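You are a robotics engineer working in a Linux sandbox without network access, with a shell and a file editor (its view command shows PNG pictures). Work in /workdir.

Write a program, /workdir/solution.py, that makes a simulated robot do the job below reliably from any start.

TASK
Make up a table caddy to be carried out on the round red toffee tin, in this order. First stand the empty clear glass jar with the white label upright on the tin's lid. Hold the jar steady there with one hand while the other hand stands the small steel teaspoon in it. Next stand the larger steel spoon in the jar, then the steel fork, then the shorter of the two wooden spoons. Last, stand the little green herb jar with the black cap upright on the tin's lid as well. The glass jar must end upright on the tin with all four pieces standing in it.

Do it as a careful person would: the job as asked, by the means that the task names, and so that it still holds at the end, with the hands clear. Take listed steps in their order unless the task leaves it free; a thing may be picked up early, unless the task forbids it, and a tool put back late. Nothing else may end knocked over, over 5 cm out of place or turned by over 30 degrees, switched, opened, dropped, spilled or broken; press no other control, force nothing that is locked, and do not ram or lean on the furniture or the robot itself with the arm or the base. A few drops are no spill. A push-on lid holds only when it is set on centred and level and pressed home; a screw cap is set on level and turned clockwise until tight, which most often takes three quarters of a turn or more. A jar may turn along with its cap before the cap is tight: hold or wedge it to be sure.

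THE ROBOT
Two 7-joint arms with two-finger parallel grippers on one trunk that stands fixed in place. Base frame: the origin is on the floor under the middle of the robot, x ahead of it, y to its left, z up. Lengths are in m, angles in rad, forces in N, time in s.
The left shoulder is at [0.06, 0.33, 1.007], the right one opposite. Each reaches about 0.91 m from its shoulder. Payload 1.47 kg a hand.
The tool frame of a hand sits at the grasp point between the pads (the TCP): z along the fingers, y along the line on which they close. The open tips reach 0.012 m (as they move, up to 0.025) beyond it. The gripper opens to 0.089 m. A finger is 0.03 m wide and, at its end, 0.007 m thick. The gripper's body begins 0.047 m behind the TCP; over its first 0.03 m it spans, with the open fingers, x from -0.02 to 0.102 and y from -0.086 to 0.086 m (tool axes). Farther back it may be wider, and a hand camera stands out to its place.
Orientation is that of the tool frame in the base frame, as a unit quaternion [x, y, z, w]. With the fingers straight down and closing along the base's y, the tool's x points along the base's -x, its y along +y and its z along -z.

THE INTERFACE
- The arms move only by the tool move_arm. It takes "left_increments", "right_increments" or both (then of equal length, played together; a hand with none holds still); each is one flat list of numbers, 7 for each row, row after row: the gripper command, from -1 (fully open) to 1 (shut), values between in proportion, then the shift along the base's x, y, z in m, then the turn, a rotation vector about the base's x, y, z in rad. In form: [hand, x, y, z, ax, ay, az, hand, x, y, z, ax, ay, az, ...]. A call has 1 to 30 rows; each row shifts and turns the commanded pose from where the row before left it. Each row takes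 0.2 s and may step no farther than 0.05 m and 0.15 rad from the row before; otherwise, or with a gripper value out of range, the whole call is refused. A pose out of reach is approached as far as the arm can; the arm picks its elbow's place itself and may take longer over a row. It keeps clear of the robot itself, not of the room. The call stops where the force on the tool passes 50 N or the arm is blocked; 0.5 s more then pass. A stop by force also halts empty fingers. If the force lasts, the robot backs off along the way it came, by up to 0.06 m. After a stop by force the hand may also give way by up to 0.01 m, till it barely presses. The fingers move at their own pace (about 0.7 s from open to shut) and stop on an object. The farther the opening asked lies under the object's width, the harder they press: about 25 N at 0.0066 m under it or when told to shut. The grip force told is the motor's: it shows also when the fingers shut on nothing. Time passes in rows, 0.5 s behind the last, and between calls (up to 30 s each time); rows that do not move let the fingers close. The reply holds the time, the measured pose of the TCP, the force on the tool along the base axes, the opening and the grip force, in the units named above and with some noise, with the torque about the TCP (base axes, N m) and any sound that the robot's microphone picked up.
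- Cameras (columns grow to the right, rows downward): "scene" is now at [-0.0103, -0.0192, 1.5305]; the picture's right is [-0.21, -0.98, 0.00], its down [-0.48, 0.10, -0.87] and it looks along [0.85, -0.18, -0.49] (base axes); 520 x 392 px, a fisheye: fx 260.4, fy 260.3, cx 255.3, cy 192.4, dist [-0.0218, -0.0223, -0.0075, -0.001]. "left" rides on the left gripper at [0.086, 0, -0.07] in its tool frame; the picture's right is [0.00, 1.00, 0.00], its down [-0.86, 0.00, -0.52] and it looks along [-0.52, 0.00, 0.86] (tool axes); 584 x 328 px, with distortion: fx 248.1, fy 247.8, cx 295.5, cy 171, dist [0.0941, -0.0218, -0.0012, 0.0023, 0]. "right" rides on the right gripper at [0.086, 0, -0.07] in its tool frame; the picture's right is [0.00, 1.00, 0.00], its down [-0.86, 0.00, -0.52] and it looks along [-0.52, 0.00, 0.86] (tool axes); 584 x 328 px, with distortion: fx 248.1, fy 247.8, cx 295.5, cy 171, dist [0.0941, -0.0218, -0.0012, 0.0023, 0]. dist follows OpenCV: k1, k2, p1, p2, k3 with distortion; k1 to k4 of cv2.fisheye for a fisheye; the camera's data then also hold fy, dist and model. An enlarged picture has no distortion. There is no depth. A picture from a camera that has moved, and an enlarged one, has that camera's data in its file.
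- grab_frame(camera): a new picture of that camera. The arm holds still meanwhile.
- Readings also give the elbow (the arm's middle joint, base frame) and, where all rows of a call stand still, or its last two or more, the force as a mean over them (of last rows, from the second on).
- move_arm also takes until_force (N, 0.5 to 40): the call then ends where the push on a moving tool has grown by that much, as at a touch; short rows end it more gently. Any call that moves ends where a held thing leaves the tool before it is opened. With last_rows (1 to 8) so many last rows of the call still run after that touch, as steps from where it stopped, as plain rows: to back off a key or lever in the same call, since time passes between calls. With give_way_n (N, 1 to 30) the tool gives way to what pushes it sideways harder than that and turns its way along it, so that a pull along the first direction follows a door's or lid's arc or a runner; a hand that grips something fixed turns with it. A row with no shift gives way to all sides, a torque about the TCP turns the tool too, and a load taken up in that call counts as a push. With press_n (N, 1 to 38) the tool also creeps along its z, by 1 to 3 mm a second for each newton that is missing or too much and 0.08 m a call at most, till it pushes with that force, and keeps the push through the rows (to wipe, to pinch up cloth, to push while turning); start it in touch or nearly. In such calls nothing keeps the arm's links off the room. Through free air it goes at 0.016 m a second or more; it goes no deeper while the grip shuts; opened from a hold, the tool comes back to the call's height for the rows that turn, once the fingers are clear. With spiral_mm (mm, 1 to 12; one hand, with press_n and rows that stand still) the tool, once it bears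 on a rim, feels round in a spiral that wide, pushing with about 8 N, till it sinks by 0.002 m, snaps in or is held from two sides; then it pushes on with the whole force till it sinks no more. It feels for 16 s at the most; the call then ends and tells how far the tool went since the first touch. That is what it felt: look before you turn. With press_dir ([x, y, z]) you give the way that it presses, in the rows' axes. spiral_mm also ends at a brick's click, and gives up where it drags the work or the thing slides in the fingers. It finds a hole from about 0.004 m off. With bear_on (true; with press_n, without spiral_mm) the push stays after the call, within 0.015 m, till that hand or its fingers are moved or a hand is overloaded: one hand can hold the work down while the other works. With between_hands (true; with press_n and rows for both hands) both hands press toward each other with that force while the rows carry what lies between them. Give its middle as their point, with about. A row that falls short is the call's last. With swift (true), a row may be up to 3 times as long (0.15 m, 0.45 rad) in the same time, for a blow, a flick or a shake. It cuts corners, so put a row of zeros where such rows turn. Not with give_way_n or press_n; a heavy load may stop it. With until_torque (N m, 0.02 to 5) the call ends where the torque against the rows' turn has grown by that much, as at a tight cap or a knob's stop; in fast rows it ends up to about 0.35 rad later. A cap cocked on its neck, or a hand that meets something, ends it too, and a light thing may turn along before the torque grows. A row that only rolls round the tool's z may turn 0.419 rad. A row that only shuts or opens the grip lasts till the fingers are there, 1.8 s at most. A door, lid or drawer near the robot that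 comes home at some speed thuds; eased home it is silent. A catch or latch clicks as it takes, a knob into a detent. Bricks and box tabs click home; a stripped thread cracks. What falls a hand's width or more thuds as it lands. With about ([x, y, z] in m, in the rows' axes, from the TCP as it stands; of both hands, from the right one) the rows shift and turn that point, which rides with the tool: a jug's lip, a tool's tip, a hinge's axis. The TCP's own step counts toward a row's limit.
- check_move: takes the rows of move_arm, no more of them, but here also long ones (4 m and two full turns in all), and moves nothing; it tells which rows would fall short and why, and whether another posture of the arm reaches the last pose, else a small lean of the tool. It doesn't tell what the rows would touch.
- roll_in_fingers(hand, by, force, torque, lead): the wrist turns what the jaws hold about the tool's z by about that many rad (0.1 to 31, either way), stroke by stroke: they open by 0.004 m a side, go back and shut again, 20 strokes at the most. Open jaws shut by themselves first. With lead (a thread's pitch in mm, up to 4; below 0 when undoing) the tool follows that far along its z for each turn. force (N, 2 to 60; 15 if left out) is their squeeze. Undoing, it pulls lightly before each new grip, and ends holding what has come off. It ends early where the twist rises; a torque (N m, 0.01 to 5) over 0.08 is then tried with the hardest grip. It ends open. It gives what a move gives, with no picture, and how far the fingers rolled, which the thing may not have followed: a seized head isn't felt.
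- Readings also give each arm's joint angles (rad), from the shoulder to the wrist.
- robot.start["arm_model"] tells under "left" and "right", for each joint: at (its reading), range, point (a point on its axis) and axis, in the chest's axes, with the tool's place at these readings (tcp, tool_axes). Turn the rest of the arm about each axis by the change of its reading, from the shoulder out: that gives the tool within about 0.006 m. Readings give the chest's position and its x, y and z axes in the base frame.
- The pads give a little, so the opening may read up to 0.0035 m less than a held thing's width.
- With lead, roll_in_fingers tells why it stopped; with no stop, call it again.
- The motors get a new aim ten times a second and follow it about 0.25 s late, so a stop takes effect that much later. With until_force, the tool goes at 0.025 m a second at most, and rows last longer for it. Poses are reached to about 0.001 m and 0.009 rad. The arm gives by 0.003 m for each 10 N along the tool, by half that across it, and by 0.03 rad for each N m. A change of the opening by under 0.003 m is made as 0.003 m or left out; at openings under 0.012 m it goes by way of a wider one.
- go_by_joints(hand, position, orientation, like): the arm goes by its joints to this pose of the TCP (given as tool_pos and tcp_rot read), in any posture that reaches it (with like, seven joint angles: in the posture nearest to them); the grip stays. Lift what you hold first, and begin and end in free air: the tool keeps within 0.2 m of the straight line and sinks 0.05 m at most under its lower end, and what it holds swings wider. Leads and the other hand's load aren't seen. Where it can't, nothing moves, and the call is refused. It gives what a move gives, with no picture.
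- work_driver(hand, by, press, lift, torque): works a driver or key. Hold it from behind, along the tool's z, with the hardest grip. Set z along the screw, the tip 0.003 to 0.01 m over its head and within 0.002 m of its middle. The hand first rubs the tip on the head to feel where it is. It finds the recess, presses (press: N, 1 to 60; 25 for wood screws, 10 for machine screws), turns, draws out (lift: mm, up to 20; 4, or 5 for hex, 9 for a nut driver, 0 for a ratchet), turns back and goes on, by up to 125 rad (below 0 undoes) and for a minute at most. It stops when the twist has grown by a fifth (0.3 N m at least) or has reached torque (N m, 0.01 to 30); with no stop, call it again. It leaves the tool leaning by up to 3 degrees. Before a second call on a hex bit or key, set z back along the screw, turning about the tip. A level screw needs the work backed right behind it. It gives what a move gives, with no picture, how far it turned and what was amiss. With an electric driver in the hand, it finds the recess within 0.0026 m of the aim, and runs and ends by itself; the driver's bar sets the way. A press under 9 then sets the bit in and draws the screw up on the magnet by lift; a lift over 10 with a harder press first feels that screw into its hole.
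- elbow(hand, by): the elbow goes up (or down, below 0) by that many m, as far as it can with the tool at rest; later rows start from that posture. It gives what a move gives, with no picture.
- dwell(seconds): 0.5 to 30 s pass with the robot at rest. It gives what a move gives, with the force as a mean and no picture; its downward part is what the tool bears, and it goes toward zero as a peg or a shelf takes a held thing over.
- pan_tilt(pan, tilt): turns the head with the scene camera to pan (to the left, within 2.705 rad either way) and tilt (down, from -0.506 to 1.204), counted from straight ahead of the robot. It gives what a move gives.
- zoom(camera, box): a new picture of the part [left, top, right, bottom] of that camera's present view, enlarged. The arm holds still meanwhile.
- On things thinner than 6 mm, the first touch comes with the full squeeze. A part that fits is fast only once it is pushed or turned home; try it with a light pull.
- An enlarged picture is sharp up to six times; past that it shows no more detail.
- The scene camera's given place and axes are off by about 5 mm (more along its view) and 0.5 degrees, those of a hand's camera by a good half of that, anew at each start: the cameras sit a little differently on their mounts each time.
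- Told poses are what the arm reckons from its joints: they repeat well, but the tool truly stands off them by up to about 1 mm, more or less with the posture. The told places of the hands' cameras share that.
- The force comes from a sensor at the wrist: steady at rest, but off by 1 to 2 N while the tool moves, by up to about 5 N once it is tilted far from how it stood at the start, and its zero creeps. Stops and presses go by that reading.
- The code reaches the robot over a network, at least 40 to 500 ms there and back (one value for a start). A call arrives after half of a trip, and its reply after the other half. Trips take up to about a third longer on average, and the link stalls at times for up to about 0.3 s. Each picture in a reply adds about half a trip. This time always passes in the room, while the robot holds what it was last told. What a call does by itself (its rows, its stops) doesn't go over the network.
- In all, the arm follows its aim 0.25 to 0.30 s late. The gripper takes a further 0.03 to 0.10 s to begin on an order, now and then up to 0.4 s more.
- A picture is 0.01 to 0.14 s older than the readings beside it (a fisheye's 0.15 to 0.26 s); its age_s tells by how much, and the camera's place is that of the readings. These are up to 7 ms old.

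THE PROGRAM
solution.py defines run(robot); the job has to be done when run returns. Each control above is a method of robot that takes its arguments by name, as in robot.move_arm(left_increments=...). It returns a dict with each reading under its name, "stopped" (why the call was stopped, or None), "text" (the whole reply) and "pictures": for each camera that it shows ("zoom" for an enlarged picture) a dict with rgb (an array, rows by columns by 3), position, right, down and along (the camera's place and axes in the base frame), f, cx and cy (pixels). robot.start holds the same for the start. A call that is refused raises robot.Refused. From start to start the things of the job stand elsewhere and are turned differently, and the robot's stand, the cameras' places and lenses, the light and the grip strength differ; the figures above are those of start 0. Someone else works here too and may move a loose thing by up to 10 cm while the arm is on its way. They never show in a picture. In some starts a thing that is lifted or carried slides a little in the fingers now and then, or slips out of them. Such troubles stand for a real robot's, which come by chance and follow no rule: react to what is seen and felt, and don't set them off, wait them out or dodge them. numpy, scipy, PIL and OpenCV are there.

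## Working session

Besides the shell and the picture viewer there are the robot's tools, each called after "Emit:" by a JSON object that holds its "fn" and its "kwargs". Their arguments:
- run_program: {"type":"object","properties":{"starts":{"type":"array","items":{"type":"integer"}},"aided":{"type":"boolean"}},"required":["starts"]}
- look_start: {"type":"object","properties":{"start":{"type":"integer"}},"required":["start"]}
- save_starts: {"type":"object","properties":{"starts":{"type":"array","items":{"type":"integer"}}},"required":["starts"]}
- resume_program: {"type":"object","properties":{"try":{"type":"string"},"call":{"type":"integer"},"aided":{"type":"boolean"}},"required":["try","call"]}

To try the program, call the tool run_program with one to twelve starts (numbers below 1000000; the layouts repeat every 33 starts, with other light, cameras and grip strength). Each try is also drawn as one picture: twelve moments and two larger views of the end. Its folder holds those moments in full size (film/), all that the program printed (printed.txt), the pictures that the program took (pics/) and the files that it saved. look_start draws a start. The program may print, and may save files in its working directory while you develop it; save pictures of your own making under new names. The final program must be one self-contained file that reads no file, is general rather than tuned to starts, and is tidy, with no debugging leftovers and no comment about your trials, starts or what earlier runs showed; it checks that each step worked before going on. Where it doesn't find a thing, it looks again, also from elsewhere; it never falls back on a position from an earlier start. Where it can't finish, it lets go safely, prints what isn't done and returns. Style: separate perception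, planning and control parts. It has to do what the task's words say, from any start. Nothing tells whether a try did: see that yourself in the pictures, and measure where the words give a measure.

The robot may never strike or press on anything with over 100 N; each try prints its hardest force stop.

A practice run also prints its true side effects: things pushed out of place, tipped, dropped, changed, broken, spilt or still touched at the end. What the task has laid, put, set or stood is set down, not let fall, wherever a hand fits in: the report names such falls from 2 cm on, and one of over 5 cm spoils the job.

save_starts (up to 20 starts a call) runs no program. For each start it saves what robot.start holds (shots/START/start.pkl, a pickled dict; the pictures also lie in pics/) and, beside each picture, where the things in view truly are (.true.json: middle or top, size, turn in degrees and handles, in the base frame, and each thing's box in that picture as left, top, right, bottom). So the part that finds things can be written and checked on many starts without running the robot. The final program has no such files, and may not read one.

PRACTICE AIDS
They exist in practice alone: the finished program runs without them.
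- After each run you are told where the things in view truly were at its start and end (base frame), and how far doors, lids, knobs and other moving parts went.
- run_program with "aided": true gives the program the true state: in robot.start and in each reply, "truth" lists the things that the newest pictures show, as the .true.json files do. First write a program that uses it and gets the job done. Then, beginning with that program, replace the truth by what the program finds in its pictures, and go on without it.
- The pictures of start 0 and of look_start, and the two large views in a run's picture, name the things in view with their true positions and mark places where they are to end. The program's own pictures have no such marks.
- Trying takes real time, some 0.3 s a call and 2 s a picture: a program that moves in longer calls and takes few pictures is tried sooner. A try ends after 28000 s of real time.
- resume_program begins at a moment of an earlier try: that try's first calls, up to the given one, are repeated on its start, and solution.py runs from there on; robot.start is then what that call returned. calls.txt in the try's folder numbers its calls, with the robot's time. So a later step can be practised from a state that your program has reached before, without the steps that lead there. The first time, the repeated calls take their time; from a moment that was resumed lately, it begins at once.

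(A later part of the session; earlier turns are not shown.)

Emit:
{"fn": "run_program", "kwargs": {"starts": [7,11,19,28,30,13], "aided": true}}

```text
start 7: the program crashed; ended at 36 s after 27 calls; force stops 0; side effects: none; picture: runs/006_start7/film.png
truly, at the start (base frame, m): glass jar middle [0.633, -0.176, 0.967], turned -146.0 degrees; tin of toffees middle [0.43, -0.03, 0.949], turned -90.0 degrees; teaspoon middle [0.49, -0.164, 0.917], turned 175.0 degrees; glass jar top [0.633, -0.176, 0.914], turned -146.0 degrees; spoon middle [0.405, 0.19, 0.919], turned -90.0 degrees; fork middle [0.47, 0.2, 0.921], turned -90.0 degrees; short wooden spoon middle [0.34, 0.2, 0.916], turned 0.0 degrees; spice jar middle [0.375, -0.165, 0.959], turned 178.0 degrees; blender plug middle [0.562, 0.107, 0.927], turned -58.0 degrees; salt lid middle [0.628, -0.062, 1.048], turned -142.0 degrees; rear right ring knob middle [0.314, -0.618, 0.812], turned to 0.0 degrees (shut 0.0, open 180.0); oven heat knob middle [0.314, -0.69, 0.812], turned to 0.0 degrees (shut 0.0, open 220.0); lime middle [0.646, 0.262, 0.96], turned -89.0 degrees; rear left ring knob middle [0.314, -0.546, 0.812], turned to 0.0 degrees (shut 0.0, open 180.0); tomato middle [0.604, 0.324, 0.954], turned 110.0 degrees; salt canister middle [0.628, -0.062, 0.981], turned -142.0 degrees
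truly, at the end (base frame, m): glass jar middle [0.633, -0.176, 0.967], turned -146.0 degrees; tin of toffees middle [0.43, -0.03, 0.949], turned -90.0 degrees; teaspoon middle [0.49, -0.164, 0.917], turned 175.0 degrees; glass jar top [0.633, -0.176, 0.914], turned -146.0 degrees; spoon middle [0.405, 0.19, 0.919], turned -90.0 degrees; fork middle [0.47, 0.2, 0.921], turned -90.0 degrees; short wooden spoon middle [0.34, 0.2, 0.916], turned 0.0 degrees; spice jar middle [0.375, -0.165, 0.959], turned 178.0 degrees; scouring sponge middle [0.53, 0.36, 0.924]; apricot middle [0.593, 0.366, 0.949], turned -90.0 degrees; tomato middle [0.62, 0.407, 0.955], turned 160.0 degrees; tomato middle [0.604, 0.324, 0.954], turned 110.0 degrees; rear left ring knob middle [0.314, -0.546, 0.812], turned to 0.0 degrees (shut 0.0, open 180.0); lime middle [0.646, 0.262, 0.96], turned -89.0 degrees; ginger root middle [0.68, 0.341, 0.945], turned -105.0 degrees; tomato middle [0.71, 0.251, 1.122], turned 9.0 degrees
truly, parts that move: rear right ring knob turns from 0 (shut) to 180 (open) degrees: 0 at the start, 0 to 0 on the way, 0 at the end; oven heat knob turns from 0 (shut) to 220 (open) degrees: 0 at the start, 0 to 0 on the way, 0 at the end; rear left ring knob turns from 0 (shut) to 180 (open) degrees: 0 at the start, 0 to 0 on the way, 0 at the end; front right ring knob turns from 0 (shut) to 180 (open) degrees: 0 at the start, 0 to 0 on the way, 0 at the end; front left ring knob turns from 0 (shut) to 180 (open) degrees: 0 at the start, 0 to 0 on the way, 0 at the end
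.1] q[-2.7, -1.4, 0.1, 2.2, 0.0, 2.6, 2.8]  []
24 r grip p[0.1415, -0.3025, 1.1352] e[-302.5, -296.7, 58.2] r0.843 gap 0.0888 F[-0.2, 0.1, 0.1] q[-2.7, -1.4, 0.1, 2.2, 0.0, 2.6, 2.8]  []
25 r  p[0.1414, -0.303, 1.1952] e[-302.6, -297.2, 58.2] r0.844 gap 0.0888 F[-0.2, -0.1, -0.1] q[-2.7, -1.3, 0.1, 2.0, -0.0, 2.7, 2.8]  []
27 r  p[0.2004, -0.4028, 1.2114] e[-359.6, -202.8, 41.4] r0.846 gap 0.0888 F[-0.4, 0.4, 0.0] q[-3.0, -1.2, 0.3, 1.8, 0.3, 2.8, 2.7]  []
   T glass jar [0.633, -0.176, 0.967] -146.0 0 [0.91, 1.024]
28 r grip p[0.2004, -0.4026, 1.2114] e[-359.6, -202.6, 41.4] r0.846 gap 0.0305 F[-0.2, 0.3, 0.0] q[-3.0, -1.2, 0.3, 1.8, 0.3, 2.8, 2.7]  []
30 r  p[0.0937, -0.3635, 1.1218] e[-359.4, -202.7, 41.8] r0.841 gap 0.0305 F[-0.3, -0.1, 0.0] q[-3.0, -1.3, 0.2, 2.3, 0.1, 2.4, 2.7]  []
31 r grip p[0.0937, -0.363, 1.1216] e[-359.4, -202.2, 41.6] r0.842 gap 0.0 F[0.0, -0.1, 0.1] q[-3.0, -1.3, 0.2, 2.3, 0.1, 2.4, 2.7]  []
33 r  p[0.1053, -0.3622, 1.106] e[-384.7, -198.2, 76.0] r1.884 gap 0.0 F[0.0, 0.1, -0.1] q[-3.1, -1.5, 0.2, 2.3, 0.1, 2.4, 3.1]  []
34 r  p[0.1052, -0.362, 1.0861] e[-384.8, -198.0, 126.1] r1.886 gap 0.0 F[-0.1, 0.2, 0.1] q[-3.1, -1.5, 0.2, 2.4, 0.1, 2.4, 3.1]  []
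35 r press p[0.1052, -0.362, 1.0862] e[-384.8, -198.0, 156.2] r1.886 gap 0.0 F[-0.1, 0.2, 0.0] q[-3.1, -1.5, 0.2, 2.4, 0.1, 2.4, 3.1]  []
36 r drag p[0.1102, -0.3618, 1.0848] e[-484.8, -192.8, 154.8] r1.886 gap 0.0 F[-0.1, 0.1, 0.0] q[-3.1, -1.6, 0.2, 2.4, 0.1, 2.4, 3.1]  []
Traceback (most recent call last):
  File "solution.py", line 162, in run
    tl=pick(R,'teaspoon',0.0)
  File "solution.py", line 140, in pick
    A.go(goal,step=0.008,press_n=4,tag='drag'); A.p,A.R=b.pose(A.side); A.go([*A.p[:2],1.03]); A.open(0.03)
                                                                        ~~~~^^^^^^^^^^^^^^^^^
  File "solution.py", line 92, in go
    r=s.b.call('move_arm',**{s.side+'_increments':[float(v) for row in rows[i:i+30] for v in row]},**k)
  File "solution.py", line 46, in call
    r=getattr(s.r,name)(**k)
Refused: row 1 steps farther than a row can; nothing moved

start 11: the program crashed; ended at 217 s after 101 calls; force stops 0; side effects: none; picture: runs/006_start11/film.png
truly, at the start (base frame, m): glass jar middle [0.694, -0.234, 0.967], turned 119.0 degrees; tin of toffees middle [0.507, -0.106, 0.949], turned -179.0 degrees; teaspoon middle [0.53, -0.23, 0.917], turned 0.0 degrees; glass jar top [0.694, -0.234, 0.914], turned 119.0 degrees; spoon middle [0.455, 0.14, 0.919], turned -90.0 degrees; fork middle [0.52, 0.15, 0.921], turned -90.0 degrees; short wooden spoon middle [0.39, 0.15, 0.916], turned 0.0 degrees; spice jar middle [0.383, -0.249, 0.959], turned 101.0 degrees; blender plug middle [0.612, 0.057, 0.927], turned -58.0 degrees; scouring sponge middle [0.58, 0.31, 0.924]; salt lid middle [0.678, -0.112, 1.048], turned -142.0 degrees; tomato middle [0.654, 0.274, 0.954], turned 110.0 degrees; lime middle [0.696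, 0.212, 0.96], turned -89.0 degrees; apricot middle [0.643, 0.316, 0.949], turned -90.0 degrees; courgette middle [0.731, 0.132, 0.95], turned -90.0 degrees; salt canister middle [0.678, -0.112, 0.981], turned -142.0 degrees
truly, at the end (base frame, m): glass jar middle [0.485, -0.141, 1.045], turned 80.0 degrees; tin of toffees middle [0.507, -0.106, 0.949], turned -179.0 degrees; teaspoon middle [0.674, -0.235, 0.917], turned 8.0 degrees; glass jar top [0.485, -0.141, 0.992], turned 80.0 degrees; spoon middle [0.454, 0.151, 0.919], turned -90.0 degrees; fork middle [0.52, 0.15, 0.921], turned -90.0 degrees; short wooden spoon middle [0.39, 0.15, 0.916], turned 0.0 degrees; spice jar middle [0.383, -0.249, 0.959], turned 101.0 degrees; scouring sponge middle [0.58, 0.31, 0.924]; blender plug middle [0.612, 0.057, 0.927], turned -58.0 degrees; tomato middle [0.654, 0.274, 0.954], turned 110.0 degrees; apricot middle [0.643, 0.316, 0.949], turned -90.0 degrees; front left ring knob middle [0.364, -0.452, 0.812], turned to 0.0 degrees (shut 0.0, open 180.0); lime middle [0.696, 0.212, 0.96], turned -89.0 degrees; front right ring knob middle [0.364, -0.524, 0.812], turned to 0.0 degrees (shut 0.0, open 180.0); utensil drawer middle [0.561, -0.045, 0.775], slid to 0.0 (shut 0.0, open 0.37)
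truly, parts that move: cutlery drawer slides from 0 (shut) to 370 (open) mm: 0 at the start, 0 to 0 on the way, 0 at the end; front left ring knob turns from 0 (shut) to 180 (open) degrees: 0 at the start, 0 to 0 on the way, 0 at the end; front right ring knob turns from 0 (shut) to 180 (open) degrees: 0 at the start, 0 to 0 on the way, 0 at the end; rear left ring knob turns from 0 (shut) to 180 (open) degrees: 0 at the start, 0 to 0 on the way, 0 at the end; rear right ring knob turns from 0 (shut) to 180 (open) degrees: 0 at the start, 0 to 0 on the way, 0 at the end; utensil drawer slides from 0 (shut) to 370 (open) mm: 0 at the start, 0 to 0 on the way, 0 at the end; blender button slides from 0 (shut) to 2 (open) mm: -0 at the start, -0 to -0 on the way, -0 at the end
2.4, -0.8, -2.3]  []
200 l  p[0.4358, 0.0772, 1.1445] e[-46.2, 81.8, -34.7] r0.672 gap 0.0221 F[-0.8, 0.9, 0.3] q[0.2, -0.2, 0.5, 1.8, 2.8, -0.8, -2.7]  []
   T fork [0.52, 0.15, 0.921] -90.0 0 [0.91, 0.932]
   T glass jar [0.485, -0.141, 1.045] 80.0 0 [0.988, 1.102]
206 l  p[0.3537, 0.3017, 1.1136] e[-46.3, 81.7, -36.4] r0.667 gap 0.0221 F[0.5, -0.3, 0.2] q[1.5, 0.3, -1.4, 1.6, 3.1, -1.7, -3.0]  []
207 l grip p[0.3538, 0.3017, 1.1136] e[-46.2, 81.7, -36.4] r0.667 gap 0.03 F[0.6, 0.1, 0.3] q[1.5, 0.3, -1.4, 1.6, 3.1, -1.7, -3.0]  []
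211 l  p[0.3435, 0.2683, 1.0455] e[-46.5, 81.3, -34.5] r0.670 gap 0.03 F[-0.5, 0.5, 0.5] q[2.0, -1.0, -0.8, 2.3, 2.1, -1.6, -3.1]  []
214 l  p[0.3435, 0.1941, 0.996] e[-46.5, 81.1, -34.0] r0.672 gap 0.03 F[0.0, 0.8, 0.8] q[2.8, -0.5, -1.5, 2.2, 2.2, -1.6, -3.0]  []
215 l  p[0.3427, 0.1944, 0.9295] e[-47.3, 81.4, -25.5] r0.692 gap 0.0311 F[-4.8, 5.4, 26.6] q[2.9, -0.6, -1.7, 2.3, 2.1, -1.5, -2.8]  []
217 l touch p[0.3432, 0.1946, 0.9298] e[0.0, 0.0, 0.0] r0.000 gap 0.0305 F[-0.6, 1.5, 5.7] q[2.9, -0.6, -1.7, 2.3, 2.1, -1.5, -2.8] stopped in row 1 (left hand): the force on the tool changed by as much as was asked; the commanded pose now lies on the row's line, as far along as the tool got []
Traceback (most recent call last):
  File "solution.py", line 168, in run
    tl=pick(L,name,D(90) if name!='short wooden spoon' else D(-90)); insert(L,name,tl,D(-45))
  File "solution.py", line 144, in pick
    A.go([g[0],g[1],1.03],az,0.0); A.go([g[0],g[1],0.955]); A.up(-0.03,until_force=3,tag='touch'); A.up(0.0005); A.open(0)
                                                                                                   ~~~~^^^^^^^^
  File "solution.py", line 98, in up
    def up(s,dz,**k): return s.go(s.p+[0,0,dz],**k)
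                             ~~~~^^^^^^^^^^^^^^^^^^
  File "solution.py", line 92, in go
    r=s.b.call('move_arm',**{s.side+'_increments':[float(v) for row in rows[i:i+30] for v in row]},**k)
  File "solution.py", line 46, in call
    r=getattr(s.r,name)(**k)
Refused: row 1 steps farther than a row can; nothing moved

start 19: the program crashed; ended at 28 s after 14 calls; force stops 0; side effects: none; picture: runs/006_start19/film.png
truly, at the start (base frame, m): glass jar middle [0.757, -0.174, 0.967], turned 107.0 degrees; tin of toffees middle [0.53, -0.03, 0.949], turned -90.0 degrees; teaspoon middle [0.58, -0.18, 0.917], turned 0.0 degrees; glass jar top [0.757, -0.174, 0.914], turned 107.0 degrees; spoon middle [0.505, 0.19, 0.919], turned -90.0 degrees; fork middle [0.57, 0.2, 0.921], turned -90.0 degrees; short wooden spoon middle [0.44, 0.2, 0.916], turned 0.0 degrees; spice jar middle [0.437, -0.173, 0.959], turned 51.0 degrees
truly, at the end (base frame, m): glass jar middle [0.755, -0.165, 0.967], turned 104.0 degrees; tin of toffees middle [0.53, -0.03, 0.949], turned -90.0 degrees; teaspoon middle [0.58, -0.18, 0.917], turned 0.0 degrees; glass jar top [0.755, -0.165, 0.914], turned 104.0 degrees; spoon middle [0.505, 0.19, 0.919], turned -90.0 degrees; fork middle [0.57, 0.2, 0.921], turned -90.0 degrees; short wooden spoon middle [0.44, 0.2, 0.916], turned 0.0 degrees; spice jar middle [0.437, -0.173, 0.959], turned 51.0 degrees; salt lid middle [0.728, -0.062, 1.048], turned -142.0 degrees; flat grater middle [0.86, -0.146, 1.061], turned -114.0 degrees; slotted turner middle [0.887, -0.224, 1.081], turned -72.0 degrees; salt canister middle [0.728, -0.062, 0.981], turned -142.0 degrees; icing sugar tub middle [0.795, -0.047, 0.974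], turned -120.0 degrees; whisk middle [0.896, -0.162, 1.033], turned -124.0 degrees; wooden spoon middle [0.926, -0.222, 1.08], turned -115.0 degrees; utensil pot middle [0.9, -0.175, 1.0], turned -90.0 degrees
truly, parts that move: front left ring knob turns from 0 (shut) to 180 (open) degrees: 0 at the start, 0 to 0 on the way, 0 at the end; front right ring knob turns from 0 (shut) to 180 (open) degrees: 0 at the start, 0 to 0 on the way, 0 at the end; rear left ring knob turns from 0 (shut) to 180 (open) degrees: 0 at the start, 0 to 0 on the way, 0 at the end; rear right ring knob turns from 0 (shut) to 180 (open) degrees: 0 at the start, 0 to 0 on the way, 0 at the end
3, -0.9] r0.005 gap 0.0888 F[0.0, 0.3, 0.1] q[0.4, -0.9, -0.5, 2.2, -0.1, 1.5, -0.8]  []
17 r  p[0.7222, -0.1861, 1.0998] e[0.6, -1.3, -0.2] r0.003 gap 0.0888 F[-0.1, 0.2, 0.1] q[0.5, 0.3, -0.4, 1.5, 0.2, 0.8, -0.2]  []
18 r  p[0.7577, -0.1752, 1.0592] e[0.7, -1.2, -0.8] r0.002 gap 0.0888 F[-0.4, 0.3, 0.1] q[0.5, 0.5, -0.4, 1.4, 0.3, 0.8, -0.3]  []
22 r  p[0.7576, -0.1744, 1.0118] e[0.6, -0.4, -0.2] r0.002 gap 0.0888 F[0.0, 0.1, 0.2] q[0.5, 0.5, -0.4, 1.5, 0.4, 0.7, -0.3]  []
24 r grip p[0.7576, -0.1738, 1.0129] e[0.6, 0.2, 0.9] r0.006 gap 0.084 F[-0.1, 2.7, 2.0] q[0.5, 0.5, -0.4, 1.5, 0.4, 0.6, -0.3]  []
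25 r  p[0.7576, -0.1752, 1.0314] e[0.6, -1.2, -0.6] r0.005 gap 0.084 F[-0.3, 0.3, -1.5] q[0.5, 0.5, -0.4, 1.5, 0.3, 0.7, -0.3]  []
      hand glass jar [-24.0, 1.0, 39.0] 106.0 0 [0.929, 1.043]
27 r  p[0.7576, -0.1752, 1.1065] e[0.0, 0.0, 0.0] r0.000 gap 0.0 F[-0.2, -0.1, 0.1] q[0.5, 0.5, -0.4, 1.3, 0.3, 0.9, -0.2] stopped in row 3 (right hand): the held thing left the tool; the commanded pose is now the measured one ['heard: thud']
      MOVED glass jar [0.758, -0.176, 0.986] [0.755, -0.165, 0.967] 104.0 0
27 r  p[0.7413, -0.1638, 1.1063] e[0.0, 0.0, 0.0] r0.000 gap 0.0 F[-0.3, -0.3, 0.0] q[0.6, 0.4, -0.4, 1.4, 0.3, 0.9, -0.2] stopped in row 1 (right hand): the held thing left the tool; the commanded pose is now the measured one []
Traceback (most recent call last):
  File "solution.py", line 126, in run
    R.up(0.02); R.go([J[0],J[1],1.012+0.095]); R.go([G[0],G[1],1.107],0.0); R.up(-0.03,until_force=4,tag='set'); R.open(0.089); R.up(0.06)
                                                                            ~~~~^^^^^^^^^^^^^^^^^^^^^^^^^^^^^^^
  File "solution.py", line 98, in up
    def up(s,dz,**k): return s.go(s.p+[0,0,dz],**k)
                             ~~~~^^^^^^^^^^^^^^^^^^
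  File "solution.py", line 92, in go
    r=s.b.call('move_arm',**{s.side+'_increments':[float(v) for row in rows[i:i+30] for v in row]},**k)
  File "solution.py", line 46, in call
    r=getattr(s.r,name)(**k)
Refused: row 1 steps farther than a row can; nothing moved

start 28: the program crashed; ended at 40 s after 27 calls; force stops 0; side effects: none; picture: runs/006_start28/film.png
truly, at the start (base frame, m): glass jar middle [0.684, -0.136, 0.967], turned -98.0 degrees; tin of toffees middle [0.43, 0.02, 0.949], turned -90.0 degrees; teaspoon middle [0.528, -0.14, 0.917], turned -170.0 degrees; glass jar top [0.684, -0.136, 0.914], turned -98.0 degrees; spoon middle [0.405, 0.24, 0.919], turned -90.0 degrees; fork middle [0.471, 0.231, 0.921], turned 82.0 degrees; short wooden spoon middle [0.34, 0.25, 0.916], turned 0.0 degrees; spice jar middle [0.34, -0.148, 0.959], turned -58.0 degrees; salt lid middle [0.628, -0.012, 1.048], turned -142.0 degrees; blender plug middle [0.562, 0.157, 0.927], turned -58.0 degrees; salt canister middle [0.628, -0.012, 0.981], turned -142.0 degrees; cooling rack middle [0.678, -0.547, 0.957], turned -90.0 degrees; rye loaf middle [0.7, -0.546, 1.03]; rear right ring knob middle [0.314, -0.568, 0.812], turned to 0.0 degrees (shut 0.0, open 180.0); oven heat knob middle [0.314, -0.64, 0.812], turned to 0.0 degrees (shut 0.0, open 220.0); slotted wooden block middle [0.696, 0.105, 1.008], turned -90.0 degrees
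truly, at the end (base frame, m): glass jar middle [0.684, -0.136, 0.967], turned -98.0 degrees; tin of toffees middle [0.43, 0.02, 0.949], turned -90.0 degrees; teaspoon middle [0.528, -0.14, 0.917], turned -170.0 degrees; spoon middle [0.405, 0.24, 0.919], turned -90.0 degrees; fork middle [0.471, 0.231, 0.921], turned 82.0 degrees; short wooden spoon middle [0.34, 0.25, 0.916], turned 0.0 degrees; spice jar middle [0.34, -0.148, 0.959], turned -58.0 degrees; rear left ring knob middle [0.314, -0.496, 0.812], turned to 0.0 degrees (shut 0.0, open 180.0); front right ring knob middle [0.314, -0.424, 0.812], turned to 0.0 degrees (shut 0.0, open 180.0); rear right ring knob middle [0.314, -0.568, 0.812], turned to 0.0 degrees (shut 0.0, open 180.0); front left ring knob middle [0.314, -0.352, 0.812], turned to 0.0 degrees (shut 0.0, open 180.0); oven heat knob middle [0.314, -0.64, 0.812], turned to 0.0 degrees (shut 0.0, open 220.0); scouring sponge middle [0.53, 0.41, 0.924]; apricot middle [0.593, 0.416, 0.949], turned -90.0 degrees; oven lamp knob middle [0.314, -0.712, 0.812], turned to 0.0 degrees (shut 0.0, open 60.0); tomato middle [0.604, 0.374, 0.954], turned 110.0 degrees
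truly, parts that move: rear right ring knob turns from 0 (shut) to 180 (open) degrees: 0 at the start, 0 to 0 on the way, 0 at the end; oven heat knob turns from 0 (shut) to 220 (open) degrees: 0 at the start, 0 to 0 on the way, 0 at the end; rear left ring knob turns from 0 (shut) to 180 (open) degrees: 0 at the start, 0 to 0 on the way, 0 at the end; front right ring knob turns from 0 (shut) to 180 (open) degrees: 0 at the start, 0 to 0 on the way, 0 at the end; front left ring knob turns from 0 (shut) to 180 (open) degrees: 0 at the start, 0 to 0 on the way, 0 at the end; oven lamp knob turns from 0 (shut) to 60 (open) degrees: 0 at the start, 0 to 0 on the way, 0 at the end
.0888 F[0.2, 0.0, -0.2] q[-2.1, -1.4, 0.1, 2.2, -0.0, 2.5, 2.6]  []
26 r  p[0.0992, -0.2904, 1.1989] e[-344.8, -334.6, 61.9] r1.603 gap 0.0888 F[0.2, -0.1, -0.1] q[-2.1, -1.2, 0.1, 2.0, -0.0, 2.6, 2.6]  []
29 r  p[0.2153, -0.5341, 1.232] e[-344.7, -334.1, 62.0] r1.606 gap 0.0888 F[0.0, 0.0, 0.0] q[-2.6, -0.7, 0.7, 1.5, 0.5, 2.4, 2.9]  []
   T glass jar [0.684, -0.136, 0.967] -98.0 0 [0.91, 1.024]
30 r grip p[0.2157, -0.5341, 1.2318] e[-344.3, -334.1, 61.8] r1.606 gap 0.0296 F[0.3, 0.0, -0.3] q[-2.6, -0.7, 0.7, 1.5, 0.5, 2.4, 2.9]  []
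32 r  p[0.1465, -0.4802, 1.1421] e[-345.1, -333.8, 62.1] r1.604 gap 0.0296 F[0.3, 0.1, -0.2] q[-2.4, -1.0, 0.5, 2.1, 0.3, 2.2, 2.6]  []
33 r grip p[0.1466, -0.4803, 1.1423] e[-345.0, -333.9, 62.3] r1.602 gap 0.0 F[0.2, 0.2, -0.4] q[-2.4, -1.0, 0.5, 2.1, 0.3, 2.2, 2.6]  []
36 r  p[0.1748, -0.4749, 1.1043] e[-353.2, -334.9, 74.3] r1.972 gap 0.0 F[0.6, 0.0, -0.3] q[-3.1, -1.4, 0.7, 2.0, 0.4, 2.6, 3.1]  []
38 r  p[0.1742, -0.4746, 1.0341] e[-353.8, -334.6, 74.1] r1.973 gap 0.0 F[0.4, -0.3, -0.3] q[-3.0, -1.6, 0.8, 2.3, 0.5, 2.5, 3.1]  []
39 r press p[0.1735, -0.4753, 1.0055] e[-354.5, -335.3, 75.5] r1.972 gap 0.0 F[0.5, -0.2, -0.4] q[-3.0, -1.7, 0.8, 2.3, 0.5, 2.5, 3.1]  []
40 r drag p[0.1791, -0.4748, 1.006] e[0.0, 0.0, 0.0] r0.000 gap 0.0 F[0.5, -0.2, -0.4] q[-3.0, -1.7, 0.8, 2.3, 0.5, 2.5, 3.1] stopped in row 3 (right hand): the arm was blocked (upper arm on something outside); the commanded pose is now the measured one []
Traceback (most recent call last):
  File "solution.py", line 162, in run
    tl=pick(R,'teaspoon',0.0)
  File "solution.py", line 140, in pick
    A.go(goal,step=0.008,press_n=4,tag='drag'); A.p,A.R=b.pose(A.side); A.go([*A.p[:2],1.03]); A.open(0.03)
                                                                        ~~~~^^^^^^^^^^^^^^^^^
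  File "solution.py", line 92, in go
    r=s.b.call('move_arm',**{s.side+'_increments':[float(v) for row in rows[i:i+30] for v in row]},**k)
  File "solution.py", line 46, in call
    r=getattr(s.r,name)(**k)
Refused: row 1 steps farther than a row can; nothing moved

start 30: the program ran to its end; ended at 234 s after 130 calls; force stops 0; side effects: none; picture: runs/006_start30/film.png
truly, at the start (base frame, m): glass jar middle [0.746, -0.231, 0.967], turned 23.0 degrees; tin of toffees middle [0.53, -0.08, 0.949], turned -90.0 degrees; teaspoon middle [0.58, -0.23, 0.917], turned 0.0 degrees; glass jar top [0.746, -0.231, 0.914], turned 23.0 degrees; spoon middle [0.505, 0.14, 0.919], turned -90.0 degrees; fork middle [0.565, 0.128, 0.921], turned 86.0 degrees; short wooden spoon middle [0.44, 0.15, 0.916], turned 0.0 degrees; spice jar middle [0.435, -0.258, 0.959], turned -171.0 degrees
truly, at the end (base frame, m): glass jar middle [0.545, -0.058, 1.045], turned -1.0 degrees; tin of toffees middle [0.53, -0.08, 0.949], turned -90.0 degrees; teaspoon middle [0.548, -0.063, 1.052], turned -138.0 degrees; glass jar top [0.545, -0.058, 0.992], turned -1.0 degrees; spoon middle [0.554, -0.069, 1.072], turned 136.0 degrees; fork middle [0.565, 0.128, 0.921], turned 86.0 degrees; short wooden spoon middle [0.44, 0.15, 0.916], turned 0.0 degrees; spice jar middle [0.503, -0.131, 1.037], turned -172.0 degrees; front left ring knob middle [0.414, -0.452, 0.812], turned to 0.0 degrees (shut 0.0, open 180.0); front right ring knob middle [0.414, -0.524, 0.812], turned to 0.0 degrees (shut 0.0, open 180.0); scouring sponge middle [0.63, 0.31, 0.924]; rear left ring knob middle [0.414, -0.596, 0.812], turned to 0.0 degrees (shut 0.0, open 180.0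); rear right ring knob middle [0.414, -0.668, 0.812], turned to 0.0 degrees (shut 0.0, open 180.0); apricot middle [0.693, 0.316, 0.949], turned -90.0 degrees; cutlery drawer middle [0.611, 0.452, 0.775], slid to 0.0 (shut 0.0, open 0.37)
truly, parts that move: front left ring knob turns from 0 (shut) to 180 (open) degrees: 0 at the start, 0 to 0 on the way, 0 at the end; front right ring knob turns from 0 (shut) to 180 (open) degrees: 0 at the start, 0 to 0 on the way, 0 at the end; rear left ring knob turns from 0 (shut) to 180 (open) degrees: 0 at the start, 0 to 0 on the way, 0 at the end; rear right ring knob turns from 0 (shut) to 180 (open) degrees: 0 at the start, 0 to 0 on the way, 0 at the end; utensil drawer slides from 0 (shut) to 370 (open) mm: 0 at the start, 0 to 0 on the way, 0 at the end; blender button slides from 0 (shut) to 2 (open) mm: -0 at the start, -0 to -0 on the way, -0 at the end; cutlery drawer slides from 0 (shut) to 370 (open) mm: 0 at the start, 0 to 0 on the way, 0 at the end
 e[0.7, -0.7, 0.4] r0.010 gap 0.0695 F[0.4, 0.6, 1.2] q[1.1, -1.4, -0.6, 2.1, -0.6, 1.8, -0.2]  []
217 r  p[0.407, -0.3125, 1.0506] e[0.3, -1.6, 0.6] r0.014 gap 0.0695 F[1.2, 0.7, 3.0] q[0.9, -1.9, -1.3, 2.7, -0.7, 0.9, -0.7]  []
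218 r  p[0.412, -0.303, 0.9755] e[0.5, -0.9, 0.5] r0.015 gap 0.0695 F[1.5, 1.1, 3.6] q[0.8, -1.7, -1.6, 2.8, -0.7, 0.7, -1.0]  []
221 r  p[0.435, -0.2593, 0.9656] e[0.0, -1.3, 0.6] r0.013 gap 0.0695 F[1.3, 0.8, 2.9] q[1.0, -1.6, -1.6, 2.8, -0.8, 0.5, -0.9]  []
223 r grip p[0.4354, -0.2586, 0.9655] e[0.4, -0.6, 0.5] r0.009 gap 0.0384 F[0.7, 0.5, 3.6] q[1.0, -1.6, -1.6, 2.8, -0.8, 0.5, -0.9]  []
224 r  p[0.4353, -0.2586, 1.0611] e[0.3, -0.6, 1.1] r0.009 gap 0.0384 F[1.4, 0.9, 1.9] q[1.1, -1.6, -1.3, 2.7, -0.6, 0.6, -0.7]  []
      hand spice jar [-6.0, 0.0, 3.0] -171.0 0 [1.005, 1.104]
226 r  p[0.5022, -0.1307, 1.0608] e[1.2, -0.5, 0.8] r0.008 gap 0.0384 F[1.3, 0.7, 2.2] q[1.6, -1.1, -1.4, 2.6, -0.7, 0.0, -0.5]  []
      hand glass jar [11.0, 1.0, 85.0] -1.0 0 [0.988, 1.102]
      hand teaspoon [17.0, 6.0, 80.0] -138.0 62 [0.986, 1.118]
      hand spoon [35.0, 14.0, 72.0] 136.0 59 [0.985, 1.158]
      hand spice jar [-6.0, 1.0, 2.0] -172.0 0 [1.005, 1.103]
228 r set p[0.5023, -0.131, 1.0439] e[0.0, 0.0, 0.0] r0.000 gap 0.0384 F[1.2, 1.2, 3.6] q[1.6, -1.1, -1.4, 2.6, -0.7, -0.0, -0.5] stopped in row 2 (right hand): the force on the tool changed by as much as was asked; the commanded pose now lies on the row's line, as far along as the tool got []
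      hand glass jar [27.0, 1.0, 80.0] -1.0 0 [0.988, 1.102]
      hand teaspoon [33.0, 6.0, 75.0] -138.0 62 [0.986, 1.118]
      hand spoon [52.0, 14.0, 67.0] 136.0 59 [0.985, 1.158]
      hand spice jar [-6.0, 1.0, 2.0] -172.0 0 [0.988, 1.086]
229 r grip p[0.5023, -0.131, 1.0439] e[0.0, 0.0, 0.0] r0.002 gap 0.0644 F[1.1, 1.1, 3.4] q[1.6, -1.1, -1.4, 2.6, -0.7, -0.0, -0.5]  []
231 r  p[0.4608, -0.1995, 1.0633] e[-1.5, 0.8, -0.6] r0.007 gap 0.0644 F[1.1, 1.2, 3.4] q[1.3, -1.4, -1.3, 2.7, -0.7, 0.3, -0.6]  []
234 r  p[0.329, -0.4199, 1.1493] e[-1.0, 0.1, -0.7] r0.012 gap 0.0644 F[0.3, 0.1, 1.1] q[0.8, -1.2, -0.6, 2.2, -0.4, 1.6, -0.5]  []
   T glass jar [0.545, -0.058, 1.045] -1.0 0 [0.988, 1.102]
   T spice jar [0.503, -0.131, 1.037] -172.0 0 [0.988, 1.086]
   T teaspoon [0.548, -0.063, 1.052] -138.0 62 [0.986, 1.118]
   T spoon [0.554, -0.069, 1.072] 136.0 59 [0.985, 1.158]
   T fork [0.565, 0.128, 0.921] 86.0 0 [0.91, 0.932]
   T short wooden spoon [0.44, 0.15, 0.916] 0.0 90 [0.91, 0.923]

start 13: the program crashed; ended at 39 s after 27 calls; force stops 0; side effects: none; picture: runs/006_start13/film.png
truly, at the start (base frame, m): glass jar middle [0.709, -0.115, 0.967], turned -2.0 degrees; tin of toffees middle [0.48, 0.02, 0.949], turned -90.0 degrees; teaspoon middle [0.53, -0.13, 0.917], turned 0.0 degrees; glass jar top [0.709, -0.115, 0.914], turned -2.0 degrees; spoon middle [0.455, 0.24, 0.919], turned -90.0 degrees; fork middle [0.52, 0.25, 0.921], turned -90.0 degrees; short wooden spoon middle [0.39, 0.25, 0.916], turned 0.0 degrees; spice jar middle [0.387, -0.116, 0.959], turned -63.0 degrees; salt lid middle [0.678, -0.012, 1.048], turned -142.0 degrees; blender plug middle [0.612, 0.157, 0.927], turned -58.0 degrees; salt canister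 middle [0.678, -0.012, 0.981], turned -142.0 degrees
truly, at the end (base frame, m): glass jar middle [0.709, -0.115, 0.967], turned -2.0 degrees; tin of toffees middle [0.48, 0.02, 0.949], turned -90.0 degrees; teaspoon middle [0.53, -0.13, 0.917], turned 0.0 degrees; glass jar top [0.709, -0.115, 0.914], turned -2.0 degrees; spoon middle [0.455, 0.24, 0.919], turned -90.0 degrees; fork middle [0.52, 0.25, 0.921], turned -90.0 degrees; short wooden spoon middle [0.39, 0.25, 0.916], turned 0.0 degrees; spice jar middle [0.387, -0.116, 0.959], turned -63.0 degrees; front right ring knob middle [0.364, -0.424, 0.812], turned to 0.0 degrees (shut 0.0, open 180.0); rear left ring knob middle [0.364, -0.496, 0.812], turned to 0.0 degrees (shut 0.0, open 180.0); front left ring knob middle [0.364, -0.352, 0.812], turned to 0.0 degrees (shut 0.0, open 180.0); rear right ring knob middle [0.364, -0.568, 0.812], turned to 0.0 degrees (shut 0.0, open 180.0); scouring sponge middle [0.58, 0.41, 0.924]; oven heat knob middle [0.364, -0.64, 0.812], turned to 0.0 degrees (shut 0.0, open 220.0); apricot middle [0.643, 0.416, 0.949], turned -90.0 degrees; tomato middle [0.654, 0.374, 0.954], turned 110.0 degrees
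truly, parts that move: front right ring knob turns from 0 (shut) to 180 (open) degrees: 0 at the start, 0 to 0 on the way, 0 at the end; rear left ring knob turns from 0 (shut) to 180 (open) degrees: 0 at the start, 0 to 0 on the way, 0 at the end; front left ring knob turns from 0 (shut) to 180 (open) degrees: 0 at the start, 0 to 0 on the way, 0 at the end; rear right ring knob turns from 0 (shut) to 180 (open) degrees: 0 at the start, 0 to 0 on the way, 0 at the end; oven heat knob turns from 0 (shut) to 220 (open) degrees: 0 at the start, 0 to 0 on the way, 0 at the end
 -1.4, 0.1, 2.2, -0.0, 2.6, 2.6]  []
24 r grip p[0.1043, -0.2895, 1.1484] e[-389.7, -333.7, 71.4] r1.475 gap 0.0888 F[-0.2, 0.1, -0.2] q[-2.2, -1.4, 0.1, 2.2, -0.0, 2.6, 2.6]  []
25 r  p[0.1042, -0.2896, 1.2094] e[-389.8, -333.8, 72.4] r1.477 gap 0.0888 F[-0.3, 0.3, -0.6] q[-2.3, -1.2, 0.1, 1.9, -0.1, 2.6, 2.5]  []
28 r  p[0.1708, -0.5335, 1.2427] e[-389.2, -333.5, 72.7] r1.476 gap 0.0888 F[-0.2, 0.4, -0.7] q[-2.7, -0.7, 0.7, 1.5, 0.4, 2.4, 2.9]  []
   T glass jar [0.709, -0.115, 0.967] -2.0 0 [0.91, 1.024]
29 r grip p[0.1708, -0.5332, 1.2424] e[-389.2, -333.2, 72.4] r1.476 gap 0.0296 F[-0.3, 0.2, -0.4] q[-2.7, -0.7, 0.7, 1.5, 0.4, 2.4, 2.9]  []
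31 r  p[0.103, -0.4635, 1.1519] e[-390.0, -333.5, 71.9] r1.474 gap 0.0296 F[-0.2, 0.1, -0.1] q[-2.5, -1.0, 0.4, 2.1, 0.3, 2.3, 2.6]  []
32 r grip p[0.1031, -0.4637, 1.1522] e[-389.9, -333.7, 72.2] r1.473 gap 0.0 F[-0.3, 0.3, -0.1] q[-2.5, -1.0, 0.4, 2.1, 0.3, 2.3, 2.6]  []
34 r  p[0.1254, -0.4618, 1.1223] e[-404.6, -331.8, 92.3] r2.072 gap 0.0 F[-0.3, 0.3, -0.2] q[-3.1, -1.3, 0.6, 2.1, 0.3, 2.5, 3.1]  []
36 r  p[0.1248, -0.4616, 1.0759] e[-405.2, -331.6, 115.9] r2.075 gap 0.0 F[-0.2, 0.6, -0.3] q[-3.0, -1.4, 0.6, 2.3, 0.3, 2.4, 3.1]  []
36 r press p[0.1249, -0.4617, 1.0761] e[-405.1, -331.7, 146.1] r2.074 gap 0.0 F[-0.2, 0.4, -0.4] q[-3.0, -1.4, 0.6, 2.3, 0.3, 2.4, 3.1]  []
39 r drag p[0.2174, -0.4577, 1.0602] e[-427.6, -322.7, 130.2] r2.074 gap 0.0 F[-0.5, 0.4, -0.3] q[-3.1, -1.7, 0.6, 2.2, 0.5, 2.7, 3.1]  []
Traceback (most recent call last):
  File "solution.py", line 162, in run
    tl=pick(R,'teaspoon',0.0)
  File "solution.py", line 140, in pick
    A.go(goal,step=0.008,press_n=4,tag='drag'); A.p,A.R=b.pose(A.side); A.go([*A.p[:2],1.03]); A.open(0.03)
                                                                        ~~~~^^^^^^^^^^^^^^^^^
  File "solution.py", line 92, in go
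    r=s.b.call('move_arm',**{s.side+'_increments':[float(v) for row in rows[i:i+30] for v in row]},**k)
  File "solution.py", line 46, in call
    r=getattr(s.r,name)(**k)
Refused: row 1 steps farther than a row can; nothing moved
```

```bash
cd /workdir; f(){ sed 's/stopped in row \([0-9]*\) ([a-z]* hand): \(.\{30\}\).*/STOP \1 \2/; s/\[\]$//; s/ p\[/ [/' | cut -c1-150; }; for s in 7 13; do echo == $s; head -4 runs/006_start$s/printed.txt | f; done; echo == 11; grep -vE "^   T|grip" runs/006_start11/printed.txt | sed -n '4,60p' | sed 's/ F\[[^]]*\]//' | f | awk 'NR<12 || /hand|MOVED|STOP/'; echo == 30;  grep -E " l " runs/006_start30/printed.txt | sed -n '18,36p' | sed 's/ F\[[^]]*\]//' | f
```

```text
== 7
6 l  [0.3303, 0.4188, 1.149] e[0.3, -1.2, -1.0] r0.003 gap 0.0888 F[-0.2, -0.3, -0.7] q[0.1, -0.8, -0.4, 2.2, 0.0, 1.5, -1.0]  
10 r  [0.3294, -0.4747, 1.1649] e[-0.6, -54.7, 14.9] r0.625 gap 0.0888 F[-0.2, 0.0, 0.1] q[-2.8, -1.3, 0.6, 1.7, 0.9, 2.7, 3.1]  
12 r  [0.3304, -0.4728, 1.1648] e[-271.9, -276.1, 64.8] r0.845 gap 0.0888 F[0.0, 0.1, 0.4] q[-2.8, -1.3, 0.6, 1.7, 0.9, 2.7, 3.1]  
12 r  [0.3304, -0.4729, 1.1648] e[-302.6, -296.9, 104.8] r0.845 gap 0.0888 F[-0.1, 0.1, 0.1] q[-2.8, -1.3, 0.6, 1.7, 0.9, 2.7, 3.1]  
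== 13
6 l  [0.3299, 0.4195, 1.1494] e[-0.1, -0.5, -0.6] r0.009 gap 0.0888 F[0.5, -0.1, 0.2] q[0.3, -0.9, -0.5, 2.2, -0.1, 1.5, -0.8]  
10 r  [0.3159, -0.4486, 1.1843] e[-14.1, -28.6, 34.3] r0.645 gap 0.0888 F[-0.2, 0.2, -0.4] q[-2.7, -1.2, 0.6, 1.7, 0.8, 2.7, 3.1]  
11 r  [0.3159, -0.4485, 1.1844] e[-356.1, -334.8, 84.4] r1.475 gap 0.0888 F[-0.1, 0.2, -0.3] q[-2.7, -1.2, 0.6, 1.7, 0.8, 2.7, 3.1]  
12 r  [0.3203, -0.4486, 1.1804] e[-388.7, -333.6, 120.4] r1.475 gap 0.0888 F[-0.3, 0.4, -0.4] q[-2.7, -1.2, 0.6, 1.7, 0.8, 2.7, 3.1]  
== 11
20 r  [0.6927, -0.2343, 1.0615] e[-1.3, -0.3, 1.5] r0.005 gap 0.0888 q[0.6, 0.2, -0.6, 1.7, 0.5, 0.8, -0.7]  
23 r  [0.693, -0.2338, 1.0138] e[-1.0, 0.2, 1.8] r0.002 gap 0.0888 q[0.6, 0.3, -0.6, 1.8, 0.6, 0.7, -0.8]  
27 r  [0.693, -0.2332, 1.0328] e[-1.0, 0.8, 0.8] r0.003 gap 0.0837 q[0.6, 0.2, -0.6, 1.8, 0.5, 0.7, -0.7]  
      hand glass jar [-24.0, -1.0, 41.0] 119.0 0 [0.928, 1.042]
28 r  [0.6932, -0.2338, 1.1083] e[-0.8, 0.2, 1.3] r0.002 gap 0.0837 q[0.6, 0.2, -0.6, 1.6, 0.4, 0.9, -0.6]  
      hand glass jar [-25.0, -1.0, 40.0] 119.0 0 [1.004, 1.118]
31 r  [0.5206, -0.0826, 1.1086] e[-0.4, -0.8, 1.6] r0.004 gap 0.0837 q[0.9, -0.2, -0.2, 2.0, -0.5, 0.9, 0.8]  
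      hand glass jar [-25.0, -1.0, 40.0] 91.0 0 [1.004, 1.118]
33 r set [0.5208, -0.0821, 1.0928] e[0.0, 0.0, 0.0] r0.000 gap 0.0837 q[0.8, -0.2, -0.2, 2.1, -0.5, 0.9, 0.8] STOP 2 the force on the tool changed 
      hand glass jar [-26.0, -1.0, 40.0] 91.0 0 [0.988, 1.102]
36 r  [0.52, -0.0816, 1.1521] e[-0.8, 0.5, -0.7] r0.009 gap 0.0888 q[0.8, -0.2, -0.2, 1.9, -0.4, 1.0, 0.8]  
      hand teaspoon [-0.0, -1.0, 113.0] 0.0 0 [0.91, 0.924]
      hand teaspoon [-0.0, -1.0, 43.0] 0.0 0 [0.91, 0.924]
51 r press [0.5287, -0.2295, 0.9462] e[0.0, 0.0, 0.0] r0.000 gap 0.0 q[0.5, 0.1, -0.3, 2.0, 0.0, 1.1, 1.8] STOP 2 the force on the tool changed 
      hand teaspoon [0.0, -1.0, 29.0] 0.0 0 [0.91, 0.924]
      hand teaspoon [0.0, 1.0, 29.0] 0.0 5 [0.909, 0.925]
      hand teaspoon [0.0, 1.0, 110.0] 0.0 5 [0.909, 0.925]
69 r touch [0.6236, -0.2351, 0.9352] e[0.0, 0.0, 0.0] r0.000 gap 0.03 q[0.3, 0.4, -0.2, 1.7, 0.1, 1.1, 0.1] STOP 2 the force on the tool changed 
74 r lift [0.6228, -0.2357, 0.9571] e[0.0, 0.0, 0.0] r0.000 gap 0.0 q[0.3, 0.4, -0.2, 1.6, 0.1, 1.2, 0.1] STOP 4 the held thing left the tool; 
      hand teaspoon [51.0, -1.0, 40.0] 8.0 18 [0.906, 0.929]
      MOVED glass jar [0.521, -0.081, 1.045] [0.478, -0.106, 1.045] 90.0 0
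      MOVED glass jar [0.478, -0.106, 1.045] [0.479, -0.13, 1.045] 92.0 0
      MOVED glass jar [0.479, -0.13, 1.045] [0.485, -0.141, 1.045] 80.0 0
104 r in [0.521, -0.0818, 1.1852] e[0.0, 0.0, 0.0] r0.000 gap 0.0 q[0.7, -0.4, -0.1, 2.3, 1.8, 0.2, 1.3] STOP 3 the force on the tool changed 
137 l touch [0.4546, 0.1857, 0.935] e[0.0, 0.0, 0.0] r0.000 gap 0.0297 q[-1.0, -0.5, 1.3, 2.3, 0.5, 1.1, 1.5] STOP 2 the force on the tool changed 
      hand spoon [-45.0, 0.0, 17.0] -90.0 0 [0.94, 0.958]
      hand fork [-35.0, 65.0, 45.0] -90.0 0 [0.91, 0.932]
      hand short wooden spoon [-35.0, -65.0, 49.0] 0.0 90 [0.91, 0.923]
143 l  [0.4548, 0.1858, 1.0503] e[0.0, 0.0, 0.0] r0.000 gap 0.0 q[-1.0, -0.5, 1.1, 2.0, 0.4, 1.4, 1.5] STOP 4 the held thing left the tool; 
== 30
134 l  [0.5571, 0.0501, 1.2601] e[-1.0, -0.6, -1.1] r0.009 gap 0.0116 q[1.0, -0.3, -0.4, 2.1, 1.1, 0.1, -1.3]  
136 l  [0.5569, -0.0697, 1.261] e[-1.2, -0.4, -0.2] r0.004 gap 0.0116 q[1.1, -0.1, -0.3, 1.9, 1.2, -0.0, -1.2]  
140 l in [0.5519, -0.0633, 1.1857] e[-0.5, 0.4, -1.5] r0.007 gap 0.0116 q[1.1, -0.0, -0.3, 1.9, 2.2, 0.0, -2.2]  
143 l floor [0.5475, -0.0598, 1.1315] e[0.0, 0.0, 0.0] r0.000 gap 0.0116 q[1.0, -0.0, -0.3, 1.9, 2.5, 0.1, -2.6] STOP 3 the force on the tool changed 
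144 l grip [0.5477, -0.0598, 1.1318] e[0.2, 0.0, 0.3] r0.000 gap 0.0216 q[1.0, -0.0, -0.3, 1.9, 2.5, 0.1, -2.6]  
145 l  [0.491, -0.0028, 1.1711] e[0.1, 0.4, -0.4] r0.005 gap 0.0216 q[1.0, -0.3, -0.3, 2.1, 2.5, 0.0, -2.6]  
148 l  [0.3998, 0.2198, 1.1503] e[-0.2, -0.2, 0.3] r0.009 gap 0.0216 q[1.0, -0.2, -0.5, 1.7, 2.8, -1.3, -2.5]  
150 l grip [0.4, 0.2194, 1.1502] e[0.0, -0.6, 0.2] r0.006 gap 0.0296 q[1.0, -0.2, -0.5, 1.7, 2.8, -1.3, -2.5]  
152 l  [0.5065, 0.1357, 1.103] e[-55.9, 44.6, 23.0] r0.523 gap 0.0296 q[0.9, 0.7, -0.6, 0.8, 3.1, -1.7, -1.8]  
154 l  [0.5048, 0.1262, 1.0535] e[-56.9, 45.6, 23.5] r0.519 gap 0.0296 q[0.3, 0.4, 0.2, 1.3, 3.1, -1.2, -1.6]  
156 l  [0.5049, 0.1256, 0.9785] e[-56.8, 45.0, 23.5] r0.519 gap 0.0296 q[0.1, 0.4, 0.5, 1.5, 2.9, -1.0, -1.5]  
158 l touch [0.505, 0.1254, 0.9483] e[-56.7, 44.8, 23.3] r0.519 gap 0.0296 q[0.0, 0.4, 0.5, 1.6, 2.9, -0.9, -1.4]  
158 l  [0.505, 0.1256, 0.9485] e[-56.7, 45.0, 23.0] r0.519 gap 0.0296 q[0.0, 0.4, 0.5, 1.6, 2.9, -0.9, -1.4]  
160 l grip [0.505, 0.1255, 0.9485] e[-56.7, 44.9, 23.0] r0.519 gap 0.0 q[0.0, 0.4, 0.5, 1.6, 2.9, -0.9, -1.4]  
161 l lift [0.5052, 0.1252, 0.979] e[-56.5, 44.6, 23.5] r0.519 gap 0.0 q[0.0, 0.4, 0.6, 1.5, 2.9, -1.0, -1.5]  
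163 l  [0.5047, 0.125, 1.144] e[-57.0, 44.4, 24.0] r0.519 gap 0.0 q[0.2, 0.5, 0.6, 0.8, 2.8, -1.6, -1.5]  
167 l  [0.488, 0.1036, 1.2664] e[-55.7, 45.2, 23.2] r0.519 gap 0.0 q[-2.5, 0.5, 3.1, 2.1, 2.8, -0.2, -0.2]  
168 l  [0.4882, 0.0847, 1.2663] e[-55.5, 146.3, 23.1] r0.519 gap 0.0 q[-2.5, 0.5, 3.1, 2.0, 3.0, -0.2, -0.4]  
172 l in [0.4824, 0.0906, 1.1928] e[-55.7, 146.6, 23.6] r0.520 gap 0.0 q[-2.5, 0.5, 3.1, 2.3, 3.0, 0.0, -0.4]  
```

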